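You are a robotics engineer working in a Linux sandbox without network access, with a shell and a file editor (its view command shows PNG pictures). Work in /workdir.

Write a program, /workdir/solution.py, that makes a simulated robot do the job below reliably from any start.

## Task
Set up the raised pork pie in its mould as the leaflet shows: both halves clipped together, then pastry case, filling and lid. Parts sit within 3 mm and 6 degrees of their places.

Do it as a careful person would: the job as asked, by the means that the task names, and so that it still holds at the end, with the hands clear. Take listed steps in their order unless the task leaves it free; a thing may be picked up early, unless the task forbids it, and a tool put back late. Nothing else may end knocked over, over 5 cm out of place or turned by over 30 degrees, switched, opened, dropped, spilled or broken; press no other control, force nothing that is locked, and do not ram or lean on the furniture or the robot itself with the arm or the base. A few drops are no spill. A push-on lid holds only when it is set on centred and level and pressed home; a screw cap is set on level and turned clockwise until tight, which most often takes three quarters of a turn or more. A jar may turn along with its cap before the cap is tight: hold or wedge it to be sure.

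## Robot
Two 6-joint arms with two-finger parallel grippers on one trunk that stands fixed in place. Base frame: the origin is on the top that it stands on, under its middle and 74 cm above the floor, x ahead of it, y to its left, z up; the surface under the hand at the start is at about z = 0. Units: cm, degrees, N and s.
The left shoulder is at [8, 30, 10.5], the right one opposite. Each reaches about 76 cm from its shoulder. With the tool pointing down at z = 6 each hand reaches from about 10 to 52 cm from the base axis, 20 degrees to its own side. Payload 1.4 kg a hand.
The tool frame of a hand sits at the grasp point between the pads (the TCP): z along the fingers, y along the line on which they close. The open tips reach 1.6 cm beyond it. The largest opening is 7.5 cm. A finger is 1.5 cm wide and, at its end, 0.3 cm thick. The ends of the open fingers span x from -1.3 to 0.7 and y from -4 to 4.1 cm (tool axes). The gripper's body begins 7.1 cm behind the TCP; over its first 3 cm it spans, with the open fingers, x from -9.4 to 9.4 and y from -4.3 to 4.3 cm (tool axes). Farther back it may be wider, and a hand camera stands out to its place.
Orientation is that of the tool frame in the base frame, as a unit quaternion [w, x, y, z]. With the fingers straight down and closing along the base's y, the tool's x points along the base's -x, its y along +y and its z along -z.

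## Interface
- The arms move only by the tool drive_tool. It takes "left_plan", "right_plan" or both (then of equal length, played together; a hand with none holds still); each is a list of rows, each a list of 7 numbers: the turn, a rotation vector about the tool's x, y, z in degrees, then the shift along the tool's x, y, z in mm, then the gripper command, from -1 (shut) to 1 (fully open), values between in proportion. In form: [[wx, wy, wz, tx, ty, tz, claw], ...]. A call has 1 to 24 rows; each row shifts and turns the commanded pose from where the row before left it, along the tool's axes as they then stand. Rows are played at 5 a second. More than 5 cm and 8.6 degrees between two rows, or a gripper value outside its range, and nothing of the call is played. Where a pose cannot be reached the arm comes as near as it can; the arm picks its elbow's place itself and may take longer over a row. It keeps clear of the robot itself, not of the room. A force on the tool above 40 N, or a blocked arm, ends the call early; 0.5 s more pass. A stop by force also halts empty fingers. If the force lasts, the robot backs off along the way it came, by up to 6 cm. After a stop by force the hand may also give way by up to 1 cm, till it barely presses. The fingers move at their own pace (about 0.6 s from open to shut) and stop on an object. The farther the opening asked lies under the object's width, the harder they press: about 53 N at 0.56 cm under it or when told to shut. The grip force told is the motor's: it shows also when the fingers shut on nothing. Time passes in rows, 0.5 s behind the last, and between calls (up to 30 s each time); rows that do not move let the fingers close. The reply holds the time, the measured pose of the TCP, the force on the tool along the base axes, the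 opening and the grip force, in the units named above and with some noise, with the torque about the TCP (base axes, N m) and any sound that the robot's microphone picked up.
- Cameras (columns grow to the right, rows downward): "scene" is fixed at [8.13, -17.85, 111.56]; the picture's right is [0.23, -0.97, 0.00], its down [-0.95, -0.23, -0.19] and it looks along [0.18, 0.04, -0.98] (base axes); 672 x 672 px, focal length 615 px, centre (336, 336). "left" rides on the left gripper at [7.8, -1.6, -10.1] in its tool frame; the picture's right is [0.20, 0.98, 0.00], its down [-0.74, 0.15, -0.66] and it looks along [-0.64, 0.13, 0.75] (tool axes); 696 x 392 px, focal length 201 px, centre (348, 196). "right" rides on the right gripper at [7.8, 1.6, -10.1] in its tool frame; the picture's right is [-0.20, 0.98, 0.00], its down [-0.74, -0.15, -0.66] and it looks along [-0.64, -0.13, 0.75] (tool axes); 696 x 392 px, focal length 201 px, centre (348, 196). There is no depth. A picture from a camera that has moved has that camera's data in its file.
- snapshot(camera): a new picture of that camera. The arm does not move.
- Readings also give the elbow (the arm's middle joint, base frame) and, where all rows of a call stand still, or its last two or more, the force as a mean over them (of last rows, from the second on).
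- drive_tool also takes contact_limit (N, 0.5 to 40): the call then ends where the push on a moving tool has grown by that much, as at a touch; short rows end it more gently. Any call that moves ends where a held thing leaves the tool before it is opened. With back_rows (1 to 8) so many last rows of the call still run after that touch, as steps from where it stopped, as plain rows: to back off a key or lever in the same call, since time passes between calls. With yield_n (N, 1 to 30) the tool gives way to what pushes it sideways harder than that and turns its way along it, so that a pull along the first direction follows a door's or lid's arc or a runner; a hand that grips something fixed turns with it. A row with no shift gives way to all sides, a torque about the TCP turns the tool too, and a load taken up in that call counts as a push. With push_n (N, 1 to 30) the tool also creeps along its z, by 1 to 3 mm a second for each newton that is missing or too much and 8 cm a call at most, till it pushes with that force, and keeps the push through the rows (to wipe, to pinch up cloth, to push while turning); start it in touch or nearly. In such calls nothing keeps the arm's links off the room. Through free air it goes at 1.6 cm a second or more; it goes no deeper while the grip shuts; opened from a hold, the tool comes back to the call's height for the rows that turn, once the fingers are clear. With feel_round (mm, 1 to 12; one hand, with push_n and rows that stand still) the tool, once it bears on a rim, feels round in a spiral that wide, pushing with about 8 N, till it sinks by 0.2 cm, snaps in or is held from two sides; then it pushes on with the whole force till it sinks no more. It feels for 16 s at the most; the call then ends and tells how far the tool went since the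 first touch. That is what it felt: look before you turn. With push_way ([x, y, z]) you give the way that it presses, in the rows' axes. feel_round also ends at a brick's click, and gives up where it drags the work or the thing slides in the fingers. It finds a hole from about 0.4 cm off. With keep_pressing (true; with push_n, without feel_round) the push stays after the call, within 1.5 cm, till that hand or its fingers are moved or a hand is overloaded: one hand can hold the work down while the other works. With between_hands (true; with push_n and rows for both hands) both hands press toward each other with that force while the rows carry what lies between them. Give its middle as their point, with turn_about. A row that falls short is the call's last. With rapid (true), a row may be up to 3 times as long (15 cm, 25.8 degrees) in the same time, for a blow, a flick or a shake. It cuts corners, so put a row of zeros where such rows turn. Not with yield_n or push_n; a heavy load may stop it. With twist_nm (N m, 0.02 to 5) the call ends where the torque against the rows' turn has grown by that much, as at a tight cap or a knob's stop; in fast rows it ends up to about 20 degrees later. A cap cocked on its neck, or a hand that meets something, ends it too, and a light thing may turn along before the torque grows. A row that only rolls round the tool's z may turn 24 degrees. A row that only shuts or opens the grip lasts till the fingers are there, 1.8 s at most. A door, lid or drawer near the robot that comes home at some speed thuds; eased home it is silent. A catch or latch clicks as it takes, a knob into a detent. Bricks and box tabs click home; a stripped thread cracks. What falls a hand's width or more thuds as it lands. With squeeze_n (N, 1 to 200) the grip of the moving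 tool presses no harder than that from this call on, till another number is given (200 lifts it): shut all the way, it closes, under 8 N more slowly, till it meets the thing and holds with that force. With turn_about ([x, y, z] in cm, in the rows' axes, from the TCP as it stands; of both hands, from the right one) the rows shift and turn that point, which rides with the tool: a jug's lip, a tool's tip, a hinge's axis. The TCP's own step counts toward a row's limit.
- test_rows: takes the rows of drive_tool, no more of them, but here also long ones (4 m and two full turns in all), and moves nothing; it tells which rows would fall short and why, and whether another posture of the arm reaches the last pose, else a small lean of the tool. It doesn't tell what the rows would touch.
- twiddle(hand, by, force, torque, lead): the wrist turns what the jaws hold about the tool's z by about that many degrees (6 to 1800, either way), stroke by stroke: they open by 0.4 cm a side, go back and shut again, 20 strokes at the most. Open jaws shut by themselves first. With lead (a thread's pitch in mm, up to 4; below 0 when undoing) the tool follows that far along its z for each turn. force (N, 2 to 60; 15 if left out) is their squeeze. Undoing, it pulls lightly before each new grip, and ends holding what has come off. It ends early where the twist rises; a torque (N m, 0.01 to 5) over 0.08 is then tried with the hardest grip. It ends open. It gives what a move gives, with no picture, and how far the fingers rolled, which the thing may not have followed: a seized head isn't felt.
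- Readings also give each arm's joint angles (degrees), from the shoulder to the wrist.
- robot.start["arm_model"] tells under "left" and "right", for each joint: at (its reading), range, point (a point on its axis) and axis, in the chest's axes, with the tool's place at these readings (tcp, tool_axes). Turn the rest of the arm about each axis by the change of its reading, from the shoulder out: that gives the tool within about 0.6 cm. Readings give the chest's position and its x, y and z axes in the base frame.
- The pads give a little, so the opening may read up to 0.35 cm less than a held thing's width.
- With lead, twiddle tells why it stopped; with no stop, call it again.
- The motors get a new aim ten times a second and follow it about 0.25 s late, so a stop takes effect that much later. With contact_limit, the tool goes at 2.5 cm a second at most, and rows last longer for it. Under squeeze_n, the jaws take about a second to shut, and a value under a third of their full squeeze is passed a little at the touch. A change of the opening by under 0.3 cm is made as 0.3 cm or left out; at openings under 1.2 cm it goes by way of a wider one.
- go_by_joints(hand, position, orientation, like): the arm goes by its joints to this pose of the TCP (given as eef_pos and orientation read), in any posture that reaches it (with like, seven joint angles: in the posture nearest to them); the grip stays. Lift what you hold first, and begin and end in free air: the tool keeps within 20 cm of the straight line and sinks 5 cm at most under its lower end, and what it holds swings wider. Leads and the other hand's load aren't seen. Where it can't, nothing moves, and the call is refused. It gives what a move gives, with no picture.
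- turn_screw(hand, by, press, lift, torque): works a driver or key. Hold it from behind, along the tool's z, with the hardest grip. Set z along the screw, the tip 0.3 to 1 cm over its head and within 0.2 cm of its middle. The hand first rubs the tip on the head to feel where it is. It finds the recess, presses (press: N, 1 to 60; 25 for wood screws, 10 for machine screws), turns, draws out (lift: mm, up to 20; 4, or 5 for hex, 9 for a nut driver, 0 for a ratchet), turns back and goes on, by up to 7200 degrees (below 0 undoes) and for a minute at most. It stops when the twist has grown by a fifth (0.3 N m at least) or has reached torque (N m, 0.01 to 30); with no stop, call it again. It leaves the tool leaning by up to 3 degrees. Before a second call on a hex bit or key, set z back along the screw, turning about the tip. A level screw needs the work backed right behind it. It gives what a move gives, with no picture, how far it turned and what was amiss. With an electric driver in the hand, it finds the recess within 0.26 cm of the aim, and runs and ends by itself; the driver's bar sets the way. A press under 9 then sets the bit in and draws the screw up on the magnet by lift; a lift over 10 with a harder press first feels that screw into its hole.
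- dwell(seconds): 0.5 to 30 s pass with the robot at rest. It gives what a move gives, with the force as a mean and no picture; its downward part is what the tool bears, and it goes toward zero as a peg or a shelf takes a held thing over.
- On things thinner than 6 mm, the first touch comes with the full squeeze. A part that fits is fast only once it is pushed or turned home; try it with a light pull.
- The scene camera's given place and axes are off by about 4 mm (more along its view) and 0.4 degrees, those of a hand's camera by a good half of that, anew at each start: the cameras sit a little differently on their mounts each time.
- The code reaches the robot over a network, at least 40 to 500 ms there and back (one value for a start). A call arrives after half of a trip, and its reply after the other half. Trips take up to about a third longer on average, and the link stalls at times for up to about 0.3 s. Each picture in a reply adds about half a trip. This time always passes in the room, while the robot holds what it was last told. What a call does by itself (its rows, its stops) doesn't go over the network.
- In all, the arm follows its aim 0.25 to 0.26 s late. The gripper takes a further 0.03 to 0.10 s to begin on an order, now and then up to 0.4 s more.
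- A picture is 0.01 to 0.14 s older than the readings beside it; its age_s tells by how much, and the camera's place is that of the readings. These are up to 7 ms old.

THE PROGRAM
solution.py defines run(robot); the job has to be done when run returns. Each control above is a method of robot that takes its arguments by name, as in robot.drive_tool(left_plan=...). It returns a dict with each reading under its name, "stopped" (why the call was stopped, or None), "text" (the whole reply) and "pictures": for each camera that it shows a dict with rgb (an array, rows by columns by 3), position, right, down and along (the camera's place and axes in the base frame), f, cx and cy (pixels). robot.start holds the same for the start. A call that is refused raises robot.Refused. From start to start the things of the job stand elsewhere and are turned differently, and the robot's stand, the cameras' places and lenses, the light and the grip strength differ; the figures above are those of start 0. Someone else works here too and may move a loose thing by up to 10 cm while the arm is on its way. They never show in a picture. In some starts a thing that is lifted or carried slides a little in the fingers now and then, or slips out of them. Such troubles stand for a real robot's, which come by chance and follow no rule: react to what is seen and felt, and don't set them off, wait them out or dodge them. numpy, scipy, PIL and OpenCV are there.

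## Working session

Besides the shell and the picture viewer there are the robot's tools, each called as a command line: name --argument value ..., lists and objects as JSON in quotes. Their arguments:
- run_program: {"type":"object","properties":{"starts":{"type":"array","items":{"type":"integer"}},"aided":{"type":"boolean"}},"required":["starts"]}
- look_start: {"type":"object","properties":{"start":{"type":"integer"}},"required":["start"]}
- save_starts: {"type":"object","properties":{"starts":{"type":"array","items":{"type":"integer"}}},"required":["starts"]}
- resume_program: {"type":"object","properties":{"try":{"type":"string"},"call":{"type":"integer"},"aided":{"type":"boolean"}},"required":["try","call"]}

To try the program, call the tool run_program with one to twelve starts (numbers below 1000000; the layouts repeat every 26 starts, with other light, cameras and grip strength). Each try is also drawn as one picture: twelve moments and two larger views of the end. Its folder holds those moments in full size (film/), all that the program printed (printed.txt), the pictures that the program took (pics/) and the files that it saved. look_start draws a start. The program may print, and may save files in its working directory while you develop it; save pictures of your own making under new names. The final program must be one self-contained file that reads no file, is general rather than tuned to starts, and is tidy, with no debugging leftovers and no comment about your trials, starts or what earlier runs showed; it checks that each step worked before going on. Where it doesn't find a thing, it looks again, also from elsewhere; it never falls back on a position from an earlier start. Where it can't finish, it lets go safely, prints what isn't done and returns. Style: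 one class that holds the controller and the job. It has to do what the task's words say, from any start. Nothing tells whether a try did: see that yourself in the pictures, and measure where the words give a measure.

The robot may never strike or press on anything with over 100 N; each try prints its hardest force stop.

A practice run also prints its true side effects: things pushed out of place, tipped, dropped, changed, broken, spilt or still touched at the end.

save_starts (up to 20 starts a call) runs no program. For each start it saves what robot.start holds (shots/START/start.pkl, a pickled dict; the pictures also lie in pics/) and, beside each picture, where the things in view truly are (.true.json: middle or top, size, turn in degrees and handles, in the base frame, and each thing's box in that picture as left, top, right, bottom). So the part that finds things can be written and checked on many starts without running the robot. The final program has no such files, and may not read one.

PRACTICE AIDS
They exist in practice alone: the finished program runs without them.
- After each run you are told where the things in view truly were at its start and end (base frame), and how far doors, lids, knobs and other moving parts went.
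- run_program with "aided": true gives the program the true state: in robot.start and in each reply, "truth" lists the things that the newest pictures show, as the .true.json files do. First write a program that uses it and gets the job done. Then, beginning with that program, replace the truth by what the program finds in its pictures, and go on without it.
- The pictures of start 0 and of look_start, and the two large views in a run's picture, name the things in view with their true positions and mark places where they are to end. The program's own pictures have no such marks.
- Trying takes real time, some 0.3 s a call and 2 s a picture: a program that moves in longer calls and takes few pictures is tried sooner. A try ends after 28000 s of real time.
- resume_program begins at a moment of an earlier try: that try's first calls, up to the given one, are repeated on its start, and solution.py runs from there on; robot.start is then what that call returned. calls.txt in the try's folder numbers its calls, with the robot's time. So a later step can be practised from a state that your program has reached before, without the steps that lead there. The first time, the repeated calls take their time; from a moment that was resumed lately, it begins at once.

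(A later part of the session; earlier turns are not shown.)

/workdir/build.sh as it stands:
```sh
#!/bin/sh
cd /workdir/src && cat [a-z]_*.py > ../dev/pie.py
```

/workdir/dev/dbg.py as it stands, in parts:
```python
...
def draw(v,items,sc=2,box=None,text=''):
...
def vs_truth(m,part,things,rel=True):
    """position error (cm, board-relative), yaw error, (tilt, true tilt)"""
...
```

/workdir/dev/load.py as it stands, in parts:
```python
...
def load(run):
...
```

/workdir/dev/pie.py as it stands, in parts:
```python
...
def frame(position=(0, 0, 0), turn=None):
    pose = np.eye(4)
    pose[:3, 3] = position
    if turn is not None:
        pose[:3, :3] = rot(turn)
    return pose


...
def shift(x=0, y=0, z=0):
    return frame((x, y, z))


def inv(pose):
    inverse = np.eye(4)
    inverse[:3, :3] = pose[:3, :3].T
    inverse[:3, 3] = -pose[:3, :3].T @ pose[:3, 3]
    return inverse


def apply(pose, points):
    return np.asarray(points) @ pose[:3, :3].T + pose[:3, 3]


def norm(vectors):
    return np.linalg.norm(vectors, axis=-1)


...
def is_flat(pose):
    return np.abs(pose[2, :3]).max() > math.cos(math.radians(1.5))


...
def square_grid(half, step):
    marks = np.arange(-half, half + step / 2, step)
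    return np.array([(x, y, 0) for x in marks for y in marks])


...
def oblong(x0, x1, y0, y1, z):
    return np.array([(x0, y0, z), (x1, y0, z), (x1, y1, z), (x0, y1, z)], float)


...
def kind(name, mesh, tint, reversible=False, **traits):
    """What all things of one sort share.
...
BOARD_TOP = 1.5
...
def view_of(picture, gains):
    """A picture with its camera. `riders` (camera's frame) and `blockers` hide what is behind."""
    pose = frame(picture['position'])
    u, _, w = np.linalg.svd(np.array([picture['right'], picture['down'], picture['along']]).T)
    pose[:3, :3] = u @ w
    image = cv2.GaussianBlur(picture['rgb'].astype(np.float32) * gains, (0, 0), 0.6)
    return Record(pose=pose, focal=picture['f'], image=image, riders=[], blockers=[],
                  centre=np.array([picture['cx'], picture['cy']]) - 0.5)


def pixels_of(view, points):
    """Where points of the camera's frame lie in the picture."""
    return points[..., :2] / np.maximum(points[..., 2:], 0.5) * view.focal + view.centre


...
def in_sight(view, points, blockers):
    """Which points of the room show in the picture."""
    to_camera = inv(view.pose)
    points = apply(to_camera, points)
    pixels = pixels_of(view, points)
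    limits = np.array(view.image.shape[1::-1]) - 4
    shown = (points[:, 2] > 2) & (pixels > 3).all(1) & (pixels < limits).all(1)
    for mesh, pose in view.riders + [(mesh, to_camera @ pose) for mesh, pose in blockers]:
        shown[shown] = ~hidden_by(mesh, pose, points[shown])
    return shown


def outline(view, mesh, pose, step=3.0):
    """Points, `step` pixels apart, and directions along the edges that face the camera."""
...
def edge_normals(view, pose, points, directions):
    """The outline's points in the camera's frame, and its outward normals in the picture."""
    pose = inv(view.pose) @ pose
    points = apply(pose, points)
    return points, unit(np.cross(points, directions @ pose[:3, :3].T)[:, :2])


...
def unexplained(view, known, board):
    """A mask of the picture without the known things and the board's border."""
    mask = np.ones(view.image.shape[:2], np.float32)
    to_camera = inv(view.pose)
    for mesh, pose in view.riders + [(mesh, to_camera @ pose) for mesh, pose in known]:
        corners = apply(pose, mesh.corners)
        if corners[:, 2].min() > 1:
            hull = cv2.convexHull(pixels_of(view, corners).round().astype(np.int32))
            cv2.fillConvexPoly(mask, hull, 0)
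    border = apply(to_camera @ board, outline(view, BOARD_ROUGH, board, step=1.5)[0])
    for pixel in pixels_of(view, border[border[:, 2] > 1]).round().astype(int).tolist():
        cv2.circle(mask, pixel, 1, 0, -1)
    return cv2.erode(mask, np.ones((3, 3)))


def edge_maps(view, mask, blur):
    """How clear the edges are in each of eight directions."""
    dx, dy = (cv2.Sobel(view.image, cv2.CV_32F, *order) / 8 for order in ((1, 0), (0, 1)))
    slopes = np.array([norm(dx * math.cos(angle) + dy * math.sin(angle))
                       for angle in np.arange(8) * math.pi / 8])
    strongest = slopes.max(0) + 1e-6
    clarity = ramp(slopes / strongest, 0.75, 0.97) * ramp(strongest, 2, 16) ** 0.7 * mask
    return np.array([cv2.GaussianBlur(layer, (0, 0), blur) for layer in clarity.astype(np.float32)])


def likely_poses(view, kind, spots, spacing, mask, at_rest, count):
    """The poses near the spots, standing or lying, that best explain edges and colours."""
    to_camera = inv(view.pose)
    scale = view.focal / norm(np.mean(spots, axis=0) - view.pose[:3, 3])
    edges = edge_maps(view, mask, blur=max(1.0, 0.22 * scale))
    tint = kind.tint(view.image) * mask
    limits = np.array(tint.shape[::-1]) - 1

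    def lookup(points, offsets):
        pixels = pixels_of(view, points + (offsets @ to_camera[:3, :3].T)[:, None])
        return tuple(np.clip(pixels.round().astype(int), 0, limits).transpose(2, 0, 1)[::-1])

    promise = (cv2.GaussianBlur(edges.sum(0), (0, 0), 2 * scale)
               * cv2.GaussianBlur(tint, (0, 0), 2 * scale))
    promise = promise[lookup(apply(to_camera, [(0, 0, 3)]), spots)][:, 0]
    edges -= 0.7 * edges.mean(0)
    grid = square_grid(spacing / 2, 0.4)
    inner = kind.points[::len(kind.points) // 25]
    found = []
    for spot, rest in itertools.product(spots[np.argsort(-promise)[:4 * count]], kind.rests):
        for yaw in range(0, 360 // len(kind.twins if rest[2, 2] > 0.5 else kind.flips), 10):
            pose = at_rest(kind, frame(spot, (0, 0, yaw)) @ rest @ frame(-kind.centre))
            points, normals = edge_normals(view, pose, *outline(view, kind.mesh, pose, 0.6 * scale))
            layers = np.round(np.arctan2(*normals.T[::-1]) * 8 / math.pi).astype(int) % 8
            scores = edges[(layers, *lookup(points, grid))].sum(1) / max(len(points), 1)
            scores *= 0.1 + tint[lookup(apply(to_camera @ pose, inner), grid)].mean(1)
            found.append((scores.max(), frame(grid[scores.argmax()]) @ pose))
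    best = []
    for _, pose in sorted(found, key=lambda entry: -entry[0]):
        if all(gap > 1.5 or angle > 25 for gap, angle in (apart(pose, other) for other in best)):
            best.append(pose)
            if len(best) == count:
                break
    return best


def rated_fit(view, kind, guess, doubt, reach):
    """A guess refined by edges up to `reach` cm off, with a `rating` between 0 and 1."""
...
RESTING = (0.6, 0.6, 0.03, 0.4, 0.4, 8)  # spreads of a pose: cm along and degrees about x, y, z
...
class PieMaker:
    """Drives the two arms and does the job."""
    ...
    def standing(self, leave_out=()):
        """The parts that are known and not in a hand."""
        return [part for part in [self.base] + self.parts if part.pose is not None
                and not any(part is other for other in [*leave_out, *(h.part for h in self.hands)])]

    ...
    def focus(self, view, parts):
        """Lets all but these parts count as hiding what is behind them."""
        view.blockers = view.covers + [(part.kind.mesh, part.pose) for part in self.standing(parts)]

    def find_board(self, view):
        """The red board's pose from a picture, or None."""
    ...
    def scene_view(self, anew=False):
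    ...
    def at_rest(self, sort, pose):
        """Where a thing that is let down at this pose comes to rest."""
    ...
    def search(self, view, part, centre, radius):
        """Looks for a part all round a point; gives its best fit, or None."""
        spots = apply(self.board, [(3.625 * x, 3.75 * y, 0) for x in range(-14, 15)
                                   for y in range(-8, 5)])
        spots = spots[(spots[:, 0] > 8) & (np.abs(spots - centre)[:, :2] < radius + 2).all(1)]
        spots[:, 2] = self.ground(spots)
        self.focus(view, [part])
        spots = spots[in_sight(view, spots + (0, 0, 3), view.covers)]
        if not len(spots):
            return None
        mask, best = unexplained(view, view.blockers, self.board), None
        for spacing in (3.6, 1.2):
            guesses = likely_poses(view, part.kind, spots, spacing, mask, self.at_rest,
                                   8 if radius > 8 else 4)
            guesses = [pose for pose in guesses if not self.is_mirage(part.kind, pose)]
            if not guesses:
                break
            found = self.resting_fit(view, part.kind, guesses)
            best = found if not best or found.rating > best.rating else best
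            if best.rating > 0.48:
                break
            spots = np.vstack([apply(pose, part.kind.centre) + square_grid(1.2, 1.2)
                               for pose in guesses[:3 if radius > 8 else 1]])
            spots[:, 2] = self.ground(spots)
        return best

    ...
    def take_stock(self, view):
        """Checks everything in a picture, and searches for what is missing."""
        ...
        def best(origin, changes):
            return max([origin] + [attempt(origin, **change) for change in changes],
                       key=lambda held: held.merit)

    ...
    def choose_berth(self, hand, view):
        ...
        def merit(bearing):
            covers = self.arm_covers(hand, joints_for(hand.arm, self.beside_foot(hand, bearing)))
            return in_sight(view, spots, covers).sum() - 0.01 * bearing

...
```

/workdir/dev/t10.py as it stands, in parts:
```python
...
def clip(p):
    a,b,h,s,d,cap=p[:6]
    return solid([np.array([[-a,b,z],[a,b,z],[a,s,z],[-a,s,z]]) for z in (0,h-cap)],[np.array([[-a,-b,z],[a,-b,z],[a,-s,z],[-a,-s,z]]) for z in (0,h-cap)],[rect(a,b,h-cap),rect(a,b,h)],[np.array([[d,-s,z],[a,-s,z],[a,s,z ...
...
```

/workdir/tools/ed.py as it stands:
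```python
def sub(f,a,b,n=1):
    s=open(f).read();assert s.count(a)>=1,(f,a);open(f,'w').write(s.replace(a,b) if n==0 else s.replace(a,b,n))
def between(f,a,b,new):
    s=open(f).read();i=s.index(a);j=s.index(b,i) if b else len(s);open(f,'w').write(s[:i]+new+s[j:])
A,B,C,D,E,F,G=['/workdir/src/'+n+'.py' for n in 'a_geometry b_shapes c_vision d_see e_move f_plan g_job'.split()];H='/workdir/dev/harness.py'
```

```bash
cd /workdir && PYTHONPATH=tools python3 - <<'E'
from ed import *
sub(C,'''    """A mask of the picture without the known things and the board's border."""''','''    """A mask of the picture without the known things, the board's border and other long lines."""''')
sub(C,'''    return cv2.erode(mask, np.ones((3, 3)))
''','''    length = 17 * view.focal / min(norm((board - view.pose)[:3, 3]), 1.3 * view.pose[2, 3])
    lines = cv2.HoughLinesP(cv2.Canny(np.clip(view.image, 0, 255).astype(np.uint8), 25, 50), 1,
                            math.pi / 720, int(0.5 * length), None, length, 6)
    for x0, y0, x1, y1 in [] if lines is None else lines.reshape(-1, 4).tolist():
        cv2.line(mask, (x0, y0), (x1, y1), 0, 2)
    return cv2.erode(mask, np.ones((3, 3)))
''')
between(C,'''            pose = at_rest(kind, frame(spot''','''    best = []''','''            flat = frame(spot, (0, 0, yaw)) @ rest @ frame(-kind.centre)
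            poses = [at_rest(kind, flat)]
            if spacing > 2 and not is_flat(poses[0]):
                poses.append(shift(z=BOARD_TOP - apply(flat, kind.mesh.corners)[:, 2].min()) @ flat)
            for pose in poses:
                points, normals = edge_normals(view, pose, *outline(view, kind.mesh, pose, 0.6 * scale))
                layers = np.round(np.arctan2(*normals.T[::-1]) * 8 / math.pi).astype(int) % 8
                scores = edges[(layers, *lookup(points, grid))].sum(1) / max(len(points), 1)
                scores *= 0.1 + tint[lookup(apply(to_camera @ pose, inner), grid)].mean(1)
                found.append((scores.max(), frame(grid[scores.argmax()]) @ pose))
''')
sub(C,'def likely_poses(view, kind, spots, spacing, mask, at_rest, count):','def likely_poses(view, kind, spots, spacing, at_rest, count):')
sub(C,'edges = edge_maps(view, mask, blur','edges = edge_maps(view, blur')
sub(C,'def edge_maps(view, mask, blur):','def edge_maps(view, blur):')
sub(C,'** 0.7 * mask','** 0.7 * view.mask')
sub(C,'kind.tint(view.image) * mask','kind.tint(view.image) * view.mask')
sub(C,'riders=[], blockers=[],','riders=[], blockers=[], mask=None,')
sub(C,'''    """A picture with its camera. `riders` (camera's frame) and `blockers` hide what is behind."""''','''    """A picture with its camera.

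    `riders` (in the camera's frame) and `blockers` hide what is behind them; a `mask` does, too.
    """''')
sub(C,'''    for mesh, pose in view.riders + [(mesh, to_camera @ pose) for mesh, pose in blockers]:
''','''    if view.mask is not None:
        shown[shown] = view.mask[tuple(pixels[shown].round().astype(int).T[::-1])] > 0
    for mesh, pose in view.riders + [(mesh, to_camera @ pose) for mesh, pose in blockers]:
''')
sub(D,'''for part in self.standing(parts)]
''','''for part in self.standing(parts)]
        view.mask = None
''')
sub(D,'mask, best = unexplained(view, view.blockers, self.board), None','view.mask, best = unexplained(view, view.blockers, self.board), None')
sub(D,'spacing, mask, self.at_rest,','spacing, self.at_rest,')
sub(D,'if best.rating > 0.48:','if best.rating > 0.55:')
sub(E,'return in_sight(view, spots, covers).sum()','return in_sight(view, spots, covers).sum()')
E
./build.sh; cd dev; cat > t_half.py <<'E'
import sys,pickle,json,time,pie
from dbg import *
class Fake:
    def __init__(s,st):s.start=st
    def snapshot(s,camera):return s.start
for s in map(int,sys.argv[1:]):
    st=pickle.load(open(f'../shots/{s}/start.pkl','rb'));th=json.load(open(f'../shots/{s}/pics/000_scene.true.json'))['things']
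    m=PieMaker(Fake(st));t=time.time();v=m.scene_view(True);m.take_stock(v);out=[]
    for p in [m.base]+m.parts:
        n=p.kind.name.split()[1];e=p.pose is not None and vs_truth(m,p,th)
        if p.pose is None:
            vis=[in_sight(v,t['centre']+square_grid(3,1.5),v.covers).mean() for t in th if t['name']==p.kind.name]
            if min(vis,default=0)>.8:out.append(n+' MISSING')
            continue
        m.focus(v,[p]);r=rated_fit(v,p.kind,p.pose,RESTING,.3).rating
        if not e or norm(e[0])>1.4 or abs(e[1])>10 and e[2][1]<60 or abs(e[2][0]-e[2][1])>10:out.append(f'{n} {e and e[0].round()} {e and round(e[1])} {e and e[2]} r{r:.2f}')
    print(s,'%.0fs'%(time.time()-t),'; '.join(out),flush=True)
    q=pixels_of(v,apply(inv(v.pose)@m.board,oblong(-38,38,-22,18,0)));lo=np.maximum(q.min(0),0);hi=q.max(0)
    m.focus(v,[]);mask=unexplained(v,[],m.board);v.image=v.image*(.6+.4*mask[...,None]);v.blockers=[]
    im=draw(v,[(p.kind.mesh,p.pose) for p in m.standing()],2,(*lo,*hi),str(s));cv2.imwrite(f'/tmp/sc_{s}.png',im[...,::-1])
E
export OMP_NUM_THREADS=1; (python3 t_half.py 10 20 36 43 46 49 53 62 65 70 73 76 83 > /tmp/a.txt &); python3 t_half.py 37 23 1 44 47 50 57 63 69 72 75 79 88 > /tmp/b.txt; sleep 25; sort -n /tmp/a.txt /tmp/b.txt
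```

```text
1 25s 
10 24s 
20 27s 
23 24s 
36 25s half [ 3.  3. -2.] 61 (90, 0) r0.46
37 20s 
43 22s 
44 25s filling [ 0. -0. -0.] -12 (19, 20) r0.55
46 27s 
47 24s 
49 25s 
50 21s 
53 30s 
57 26s half [-6. 12. -2.] -125 (90, 12) r0.44
62 20s 
63 21s 
65 26s 
69 27s 
70 26s 
72 20s 
73 28s half [ 2. -0. -0.] 0 (90, 90) r0.44
75 26s 
76 20s 
79 27s 
83 26s 
88 22s 
```

```bash
cd /workdir; wc -l src/*.py; cat solution.py; cat build.sh; ls runs | tail -8
```

```text
  210 src/a_geometry.py
  286 src/b_shapes.py
  264 src/c_vision.py
  419 src/d_see.py
  211 src/e_move.py
  192 src/f_plan.py
  300 src/g_job.py
 1882 total
import sys
sys.path.insert(0,'/workdir/dev')
import harness
def run(robot): harness.go(robot)
#!/bin/sh
cd /workdir/src && cat [a-z]_*.py > ../dev/pie.py
022_start8
023_start16
023_start2
023_start21
024_start1
024_start16
024_start2
024_start21
```

```bash
cd /workdir; cat src/a_geometry.py src/b_shapes.py
```

```text
"""Sets up a raised pork pie: two mould halves, two clips, pastry case, filling and lid.

Things are found by laying the outlines of their shapes on the edges in the pictures. Each
picture from a hand also locates that hand over the red board, which corrects the arm's
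readings. Lengths are in cm, angles in degrees, and a pose is a 4 x 4 matrix.
"""
import itertools
import math
from types import SimpleNamespace as Record

import cv2
import numpy as np
from scipy.spatial import ConvexHull
from scipy.spatial.transform import Rotation


# ---------------------------------------------------------------- poses

UP = np.array([0, 0, 1.0])


def rot(vector):
    return cv2.Rodrigues(np.radians(np.asarray(vector, float)))[0]


def rotvec(pose):
    return np.degrees(Rotation.from_matrix(pose[:3, :3]).as_rotvec())


def frame(position=(0, 0, 0), turn=None):
    pose = np.eye(4)
    pose[:3, 3] = position
    if turn is not None:
        pose[:3, :3] = rot(turn)
    return pose


def spin(x=0, y=0, z=0):
    return frame(turn=(x, y, z))


def shift(x=0, y=0, z=0):
    return frame((x, y, z))


def inv(pose):
    inverse = np.eye(4)
    inverse[:3, :3] = pose[:3, :3].T
    inverse[:3, 3] = -pose[:3, :3].T @ pose[:3, 3]
    return inverse


def apply(pose, points):
    return np.asarray(points) @ pose[:3, :3].T + pose[:3, 3]


def norm(vectors):
    return np.linalg.norm(vectors, axis=-1)


def unit(vectors):
    return vectors / (norm(vectors)[..., None] + 1e-12)


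def turned_about(pose, point, turn):
    """The pose turned by a rotation vector of the room about a point of the room."""
    return frame(point, turn) @ frame(-np.asarray(point)) @ pose


def swung(pose, point, start, end):
    """The pose turned about a point, so that one direction of the room goes over into another."""
    axis = np.cross(start, end)
    return turned_about(pose, point, unit(axis) * math.degrees(math.atan2(norm(axis), start @ end)))


def apart(first, second):
    """Distance and angle between two poses."""
    step = inv(first) @ second
    return norm(step[:3, 3]), norm(rotvec(step))


def heading(pose):
    return math.degrees(math.atan2(pose[1, 0], pose[0, 0]))


def tilt(pose):
    return math.degrees(math.acos(np.clip(pose[2, 2], -1, 1)))


def levelled(pose, height):
    return frame((*pose[:2, 3], height), (0, 0, heading(pose)))


def laid_flat(pose, point):
    """The pose turned about a point till the steepest of its axes is vertical."""
    axis = np.abs(pose[2, :3]).argmax()
    return swung(pose, point, pose[:3, axis] * np.sign(pose[2, axis]), UP)


def is_flat(pose):
    return np.abs(pose[2, :3]).max() > math.cos(math.radians(1.5))


def ramp(value, low, high):
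    return np.clip((value - low) / (high - low), 0, 1)


def square_grid(half, step):
    marks = np.arange(-half, half + step / 2, step)
    return np.array([(x, y, 0) for x in marks for y in marks])


def eased(length, pace, braking):
    """Shares of a way, in steps up to `pace` long that grow from a creep and shrink to one."""
    for count in itertools.count(2):
        steps = np.minimum(pace, 0.25 * np.minimum(1.7 ** np.arange(count),
                                                   braking ** np.arange(count)[::-1]))
        if steps.sum() >= length:
            return np.cumsum(steps) / steps.sum()


# ---------------------------------------------------------------- arms

# Joints: turret, shoulder, elbow, wrist pitch, wrist side, wrist roll.
JOINT_LOW = np.array([-140, -80, 28, -88, -88, -118.0])
JOINT_HIGH = np.array([140, 110, 170, 88, 88, 118.0])
FRICTION = np.array([0.27, 0.5, 0.55, 0.35, 0.3, 0.4])  # how far a joint trails its aim
RUN_UP = 0.6  # a joint that sticks makes no turn shorter than this
SHOULDER, WRIST = [1], [3, 4, 5]
POINTING_DOWN = np.diag([-1.0, 1, -1, 1])


def arm_geometry(start, side):
    model = start['arm_model'][side]
    points = np.array(model['point']) + start['chest position']
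    tool = frame(np.array(model['tcp']) + start['chest position'])
    tool[:3, :3] = np.array(model['tool_axes']).T
    roll_axis = np.array(model['axis'][6])
    wrist = points[6] + roll_axis * ((points[5] - points[6]) @ roll_axis)
    upper, fore = points[3] - points[1], points[4] - points[3]
    return Record(foot=np.r_[points[0, :2], points[1, 2]], out=norm((points[1] - points[0])[:2]),
                  upper=norm(upper), fore=norm(fore), link=norm(wrist - points[4]),
                  bend=math.degrees(math.acos(unit(upper) @ unit(fore))) - model['at'][3],
                  wrist=apply(inv(tool), wrist))


def joints_for(arm, pose):
    """Joint angles for a pose of the tool; out of reach, the elbow comes out past its limit."""
    x, y, z = (pose[:3, :3] @ arm.wrist + pose[:3, 3] - arm.foot).tolist()
    turret = math.atan2(y, x)
    c, s = math.cos(turret), math.sin(turret)
    radial, sideways, up = (np.array([[c, s, 0], [-s, c, 0], [0, 0, 1]]) @ pose[:3, :3]).tolist()
    pitch = (math.atan2(radial[2], up[2]) + 0.5) % math.tau - 0.5
    c, s = math.cos(pitch), math.sin(pitch)
    side = -math.asin(max(-1, min(1, sideways[2])))
    roll = math.atan2(s * up[1] - c * radial[1], c * radial[0] - s * up[0])
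    reach, rise = math.hypot(x, y) - arm.out - arm.link * s, z - arm.link * c
    fold = (reach ** 2 + rise ** 2 - arm.upper ** 2 - arm.fore ** 2) / (2 * arm.upper * arm.fore)
    fold = math.acos(max(-1, min(1, fold)))
    shoulder = math.atan2(reach, rise) - math.atan2(
        arm.fore * math.sin(fold), arm.upper + arm.fore * math.cos(fold))
    elbow = fold - math.radians(arm.bend)
    return np.degrees([turret, shoulder, elbow, pitch - shoulder - elbow, side, roll])


def links_at(arm, joints):
    """Frames of the upper arm, forearm, wrist link and tool."""
    upper = frame(arm.foot, (0, 0, joints[0])) @ frame((arm.out, 0, 0), (0, joints[1], 0))
    fore = upper @ frame((0, 0, arm.upper), (0, joints[2] + arm.bend, 0))
    link = fore @ frame((0, 0, arm.fore), (0, joints[3] - arm.bend, 0))
    wrist = link @ frame((0, 0, arm.link), (joints[4], 0, 0)) @ spin(z=joints[5])
    return upper, fore, link, wrist @ frame(-arm.wrist)


def tool_at(arm, joints):
    return links_at(arm, joints)[-1]


def slack(arm, pose):
    """How far the joint nearest to a limit is from it at this pose."""
    joints = joints_for(arm, pose)
    return min((joints - JOINT_LOW).min(), (JOINT_HIGH - joints).min())


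def within_reach(arm, pose, margin=3):
    """The pose, leaning away from the arm's foot as far as it takes to reach it."""
    turret = math.radians(joints_for(arm, pose)[0])
    axis = np.array([math.sin(turret), -math.cos(turret), 0])
    for lean in range(0, 46, 3):
        leaning = turned_about(pose, pose[:3, 3], lean * axis)
        if slack(arm, leaning) >= margin:
            return leaning
    return pose


def poses_between(arm, start, end, shares):
    """Poses on the way: the tool swings round the arm's foot and turns as the joints do."""
    ends = []
    for pose in (start, end):
        x, y, z = pose[:3, 3] - arm.foot
        ends.append(np.r_[math.atan2(y, x), math.hypot(x, y), z, joints_for(arm, pose)])
    poses = []
    for share in shares:
        bearing, radius, height, *joints = ends[0] + share * (ends[1] - ends[0])
        pose = tool_at(arm, joints)
        pose[:3, 3] = arm.foot + (radius * math.cos(bearing), radius * math.sin(bearing), height)
        poses.append(within_reach(arm, pose, margin=0))
    return poses


# ---------------------------------------------------------------- shapes

def oval(a, b, z, corners=32):
    angles = np.arange(corners) * math.tau / corners
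    return np.c_[a * np.cos(angles), b * np.sin(angles), np.full(corners, z)]


def ovals(*sizes):
    return [oval(*size) for size in sizes]


def rounded(a, b, z, radius):
    angles = np.radians(np.concatenate([90 * k + np.linspace(0, 90, 5) for k in range(4)]))
    signs = np.repeat([(1, 1), (-1, 1), (-1, -1), (1, -1)], 5, axis=0)
    points = signs * (a - radius, b - radius) + radius * np.c_[np.cos(angles), np.sin(angles)]
    return np.c_[points, np.full(20, z)]


def oblong(x0, x1, y0, y1, z):
    return np.array([(x0, y0, z), (x1, y0, z), (x1, y1, z), (x0, y1, z)], float)


def block(x0, x1, y0, y1, z0, z1):
    return [oblong(x0, x1, y0, y1, z0), oblong(x0, x1, y0, y1, z1)]


def solid(*lofts, crease=35, cue=None, rim_only=False):
    """A mesh of closed pieces, each skinned over a list of rings.

    The cue rates the colours on both sides of an edge in a picture as this thing's border.
    """
    corners, faces = np.zeros((0, 3)), np.zeros((0, 3), int)
    for rings in lofts:
        n, points = len(rings[0]), np.vstack(rings)
        last = len(points) - n
        skin = [(0, i + 1, i) for i in range(1, n - 1)]
        skin += [(last, last + i, last + i + 1) for i in range(1, n - 1)]
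        for a in range(last):
            b = a - a % n + (a + 1) % n
            skin += [(a, b, b + n), (a, b + n, a + n)]
        skin = np.array(skin)
        if np.linalg.det(points[skin]).sum() < 0:
            skin = skin[:, ::-1]
        corners, faces = np.vstack([corners, points]), np.vstack([faces, skin + len(corners)])
    a, b, c = corners[faces].transpose(1, 0, 2)
    normals = unit(np.cross(b - a, c - a))
    neighbours = {}
    for index, face in enumerate(faces.tolist()):
        for i in range(3):
            neighbours.setdefault(tuple(sorted((face[i], face[i - 1]))), []).append(index)
    edges, sides = np.array(list(neighbours)), np.array(list(neighbours.values()))
    flatness = (normals[sides[:, 0]] * normals[sides[:, 1]]).sum(1)
    bent = flatness < 0.99999
    middle = (corners.min(0) + corners.max(0)) / 2
    return Record(corners=corners, faces=faces, normals=normals, levels=(normals * a).sum(1),
                  edges=edges[bent], sides=sides[bent], cue=cue, rim_only=rim_only,
                  sharp=flatness[bent] < math.cos(math.radians(crease)),
                  middle=middle, size=np.ptp(corners, axis=0), radius=norm(corners - middle).max())


def squashed(mesh, axis, ratio):
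    stretch = np.eye(3) + (ratio - 1) * np.outer(axis, axis)
    corners = mesh.middle + (mesh.corners - mesh.middle) @ stretch
    normals = unit(mesh.normals @ np.linalg.inv(stretch))
    levels = (normals * corners[mesh.faces[:, 0]]).sum(1)
    return Record(**{**vars(mesh), 'corners': corners, 'normals': normals, 'levels': levels})


def surface_points(mesh, spacing=0.4):
    points = []
    for a, b, c in mesh.corners[mesh.faces]:
        steps = np.linspace(0, 1, int(max(norm(b - a), norm(c - a)) / spacing * 1.5) + 2)
        u, v = (grid.ravel()[:, None] for grid in np.meshgrid(steps, steps))
        points.append(a + u * (b - a) + u * v * (c - b))
    points = np.vstack(points)
    return points[np.unique(np.round(points / spacing), axis=0, return_index=True)[1]]


def redness(colour):
    return (colour[..., 0] - np.maximum(colour[..., 1], colour[..., 2])) / (colour[..., 0] + 12)


def yellowness(colour):
    return (np.minimum(colour[..., 0], colour[..., 1]) - colour[..., 2]) / (colour[..., 0] + 12)


def is_red(colour):
    return ramp(redness(colour), 0.24, 0.36)


def is_pastry(colour):
    return ramp(yellowness(colour), 0.07, 0.12) * ramp(redness(colour), 0.28, 0.18)


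def is_meat(colour):
    red = redness(colour)
    return ramp(red, 0.08, 0.14) * ramp(red, 0.41, 0.33) * ramp(yellowness(colour), 0.12, 0.07)


def is_brass(colour):
    return ramp(yellowness(colour), 0.1, 0.2)


def is_steel(colour):
    return 1 - is_pastry(colour)


def board_border(inside, outside):
    darker = ramp(outside[..., 0] / (inside[..., 0] + 1), 0.85, 0.72)
    return is_red(inside) * np.maximum(1 - is_red(outside), darker)


def plate_border(inside, outside):
    return (1 - is_red(inside)) * (0.3 + 0.7 * is_red(outside))


def meat_border(inside, outside):
    paler = ramp((inside[..., 1] + 8) / (outside[..., 1] + 8), 1.08, 1.3)
    return np.maximum(is_meat(inside) * (1 - 0.7 * is_meat(outside)), paler * is_red(outside))


def finger_border(inside, outside):
    return ramp(inside.max(-1), 110, 80) * ramp(outside.max(-1) - inside.max(-1), 10, 30)


def half_mesh():
    angles = np.linspace(0, math.pi, 21)[1:-1]
    inner = [(6.6, 0), (4.5, 0), *zip(4.5 * np.cos(angles), 3.1 * np.sin(angles))]
    outer = [(6.6, 0.2), (4.7, 0.2), *zip(4.7 * np.cos(angles), 3.3 * np.sin(angles))]
    inner += [(-4.5, 0), (-6.6, 0)]
    outer += [(-4.7, 0.2), (-6.6, 0.2)]
    return solid([np.array([(*i, 0), (*o, 0), (*o, 5.2), (*i, 5.2)]) for i, o in zip(inner, outer)])


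def clip_mesh():
    """A capped channel, open toward -x, whose jaws taper at the foot."""
    outer = [(-0.8, 0.6), (0.8, 0.6), (0.8, -0.6), (-0.8, -0.6)]
    inner = [(-0.8, 0.3, 0.5), (0.5, 0.3, 0.2), (0.5, -0.3, 0.2), (-0.8, -0.3, 0.5)]
    return solid([np.array([i, (*o, 0), (*o, 5.3), (*i[:2], 5.3)]) for i, o in zip(inner, outer)],
                 block(-0.8, 0.8, -0.6, 0.6, 5.3, 5.6))


def lid_mesh():
    """A plug under a fluted disc with a six-sided chimney."""
    def flutes(z):
        return np.where(np.arange(48)[:, None] % 2, oval(4.32, 2.92, z, 48), oval(4.59, 3.19, z, 48))

    return solid([oval(3.8, 2.4, 0, 48), oval(3.8, 2.4, 0.7, 48), flutes(0.7), flutes(1.3),
                  oval(0.5, 0.5, 1.3, 48)],
                 [oval(r, r, z, 6) for r, z in [(0.97, 1.3), (0.97, 2.8), (0.64, 2.8), (0.64, 1.31)]],
                 crease=80)


def finger_mesh(side, margin=0.0):
    sections = [(1.59 + margin, -0.48, 0.33, 0.31), (1.44, -0.77, 0.57, 0.24),
                (-0.4, -2.24, 0.55, 0.57), (-2, -3.27, 0.67, 0.91), (-4, -4.73, 0.64, 1.82)]
    if margin:
        sections.append((-7, -9, 1.1, 2))
    return solid([oblong(back - margin, front + margin, 0, side * (thick + margin), z)
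                  for z, back, front, thick in sections], cue=finger_border, rim_only=True)


def hand_boxes(opening):
    """Low and high corners of boxes that enclose the fingers, body, camera and wrist."""
    boxes = [(-9.9, 1.4, -4.4, 4.4, -12, -6.5), (1.4, 10.2, -4, 4, -13, -7),
             (-9, 0, -4.5, 4.5, -22, -12)]
    for back, thick, z0, z1 in [(-1.1, 0.33, 1, 1.6), (-1.7, 0.45, 0.3, 1), (-2.2, 0.6, -0.4, 0.3),
                                (-3.3, 0.9, -2, -0.4), (-4.8, 1.8, -4, -2), (-7, 2, -5.5, -4),
                                (-9.6, 2, -8, -5.5)]:
        near, far = opening / 2, opening / 2 + thick
        boxes += [(back, 0.65, near, far, z0, z1), (back, 0.65, -far, -near, z0, z1)]
    boxes = np.array(boxes)
    return boxes[:, 0::2], boxes[:, 1::2]


def box_gap(low, high, points):
    """Distance from the nearest point to the nearest box, counted up to 3 cm."""
    points = points[((points > low.min(0) - 3) & (points < high.max(0) + 3)).all(1)][:, None]
    return norm(np.maximum(0, np.maximum(low - points, points - high))).min(initial=3)


def meets_itself(arm, tool):
    """Whether the gripper's body or its camera comes too near the arm's foot or upper arm."""
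    upper = links_at(arm, joints_for(arm, tool))[0]
    low, high = hand_boxes(0)
    for link, length, margins in ((upper, 21, (4.9, 2.2)), (frame(arm.foot), -10.5, (7.9, 3.5))):
        axis = apply(inv(tool) @ link, np.linspace((0, 0, 0), length * UP, 12))
        gaps = norm(np.maximum(0, np.maximum(low[:2] - axis[:, None], axis[:, None] - high[:2])))
        if (gaps < margins).any():
            return True
    return False


ON_ITS_SIDE, ON_ITS_BACK = spin(x=90), spin(x=-90)
LEANS = (-10, 0, -20, 10, -30, -45, 20, 32)


def pinches(point, across, depth, width, opening, cost=0):
    """Ways to close the fingers along the heading `across`, `depth` deep below a top point."""
    side_view = np.array([(back + share * (0.57 - back), 0, z) for share in (0, 1)
                          for z in np.arange(1.5, -2, -0.05) for back in [0.8 * z - 1.92]])
    grips = []
    for lean, turn in itertools.product(LEANS, (-90, 90)):
        tool = POINTING_DOWN @ spin(y=lean)
        x, _, z = apply(tool, side_view).T
        touching = x[z < z.min() + depth]
        tool[:3, 3] = -(touching.min() + touching.max()) / 2, 0, -z.min() - depth
        grips.append(Record(pose=frame(point, (0, 0, across + turn)) @ tool, width=width,
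                            opening=opening, cost=cost + ((lean + 8) / 15) ** 2))
    return grips


def end_pinches(mesh, depth, x=0.0, rest=ON_ITS_SIDE):
    """Ways to take a thing that has fallen over by its top and its foot."""
    length, top = mesh.size[2], apply(rest, mesh.corners)[:, 2].max()
    grips = pinches((x, apply(rest, mesh.middle)[1], top), 90, depth, length, length + 2)
    return [Record(**{**vars(grip), 'pose': inv(rest) @ grip.pose}) for grip in grips]


def half_grips():
    grips = []
    for angle, cost in [(90, 0), (70, 2), (110, 2), (50, 6), (130, 6)]:
        c, s = math.cos(math.radians(angle)), math.sin(math.radians(angle))
        across = math.degrees(math.atan2(s / 3.2, c / 4.6))
        grips += pinches((4.6 * c, 3.2 * s, 5.2), across, 2.2, 0.2, 2.6, cost)
    return grips


def kind(name, mesh, tint, reversible=False, **traits):
    """What all things of one sort share.

    twins, flips: turns that leave it looking the same; rests: its turns standing and fallen over;
    grips, lying_grips, spare_grips: poses of the tool on it; squeeze: the grip's force in N;
    topple: a tilt from which it falls onto its foot;
    mouth, drop: its heights over its place where it enters and where it is let go;
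    leeway: how well it has to be lined up; play: the spread of its pose in the fingers.
    """
    defaults = dict(twins=[np.eye(4), spin(z=180)], tinted=0.8, rests=[np.eye(4)], grips=[],
                    lying_grips=[], spare_grips=[])
    points = surface_points(mesh)
    return Record(name=name, mesh=mesh, tint=tint, points=points, centre=points.mean(0),
                  flips=[np.eye(4)] + reversible * [shift(z=mesh.size[2]) @ spin(y=180)],
                  **{**defaults, **traits})


BOARD_TOP = 1.5
BOARD = solid(block(-27.88, 27.88, -13.88, 13.88, 1.49, BOARD_TOP), cue=board_border, rim_only=True)
BOARD_ROUGH = solid(block(-28, 28, -14, 14, 0, BOARD_TOP), rim_only=True,
                    cue=lambda inside, outside: is_red(inside) * (1 - is_red(outside)))
FINGERS = {side: finger_mesh(side) for side in (1, -1)}
FINGER_COVERS = {side: finger_mesh(side, margin=0.15) for side in (1, -1)}
HAND_COVER = solid(block(-9.6, 1.2, -5.6, 5.6, -21, -5.6))
LINK_COVER = solid(block(-5.5, 5.5, -5.5, 5.5, -5, 30))
FOOT_COVER = solid(block(-5, 5, -5.5, 5.5, -10.5, 0), block(-5, 5, -11, 11, -10.5, -10))
POLE = solid([oval(5.5, 5.5, 0, 12), oval(5.5, 5.5, 6, 12)], [oval(3, 3, 6, 8), oval(3, 3, 70, 8)])

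PLATE_MESH = solid([rounded(8, 4.5, z, 2) for z in (0.29, 0.3)], cue=plate_border, rim_only=True)
HALF_MESH = half_mesh()
CASE_MESH = solid(ovals((4.18, 2.78, 0), (4.38, 2.98, 0.2), (4.38, 2.98, 5.6), (4, 2.6, 5.6),
                        (4, 2.6, 0.5)), crease=50)
FILLING_MESH = solid(ovals((3.09, 1.72, 0), (3.64, 2.27, 0.5), (3.64, 2.27, 3.55),
                           (3.14, 1.77, 4.1)), cue=meat_border, rim_only=True)

BASE = kind('mould base', PLATE_MESH, lambda colour: 1 - is_red(colour))
HALF = kind('mould half', HALF_MESH, is_steel, reversible=True, twins=[np.eye(4)],
            rests=[np.eye(4), ON_ITS_SIDE, ON_ITS_BACK], grips=half_grips(),
            lying_grips=end_pinches(HALF_MESH, 0.9) + [
                grip for x in (-5.3, 5.3) for grip in end_pinches(HALF_MESH, 0.9, x, ON_ITS_BACK)],
            squeeze=200, topple=21, mouth=0.5, drop=0.1, play=(0.06, 0.03, 0.08, 2.5, 2, 1))
CLIP = kind('mould clip', clip_mesh(), is_brass, twins=[np.eye(4)], tinted=0.3,
            rests=[np.eye(4), spin(y=90)], grips=pinches((0, 0, 5.6), 90, 1.8, 1.2, 3),
            squeeze=200, mouth=5.2, drop=0.05, leeway=0.14, play=(0.03, 0.03, 0.06, 1, 1, 1))
CASE = kind('pastry case', CASE_MESH, is_pastry, rests=[np.eye(4), ON_ITS_SIDE],
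            grips=pinches((0, 0, 5.6), 90, 1.4, 6, 7.5), lying_grips=end_pinches(CASE_MESH, 1.6),
            squeeze=5, topple=20, mouth=4.9, drop=1.1, leeway=0.1,
            play=(0.03, 0.03, 0.06, 1.5, 2, 3))
FILLING = kind('pork filling', FILLING_MESH, is_meat, reversible=True,
               rests=[np.eye(4), ON_ITS_SIDE], grips=pinches((0, 0, 4.1), 90, 1.5, 4.54, 6.6),
               spare_grips=pinches((0, 0, 4.1), 0, 1.9, 7.28, 7.5, cost=8),
               lying_grips=end_pinches(FILLING_MESH, 1.6), squeeze=5, topple=28, mouth=5.1,
               drop=2.7, leeway=0.15, play=(0.02, 0.03, 0.06, 1.5, 0.5, 2))
LID = kind('pastry lid', lid_mesh(), is_pastry,
           grips=[grip for across in (90, 30, 150)
                  for grip in pinches((0, 0, 2.8), across, 1.2, 1.9, 4)],
           squeeze=5, mouth=0.7, drop=0.05, leeway=0.1, play=(0.03, 0.03, 0.06, 1.5, 1.5, 2))
```

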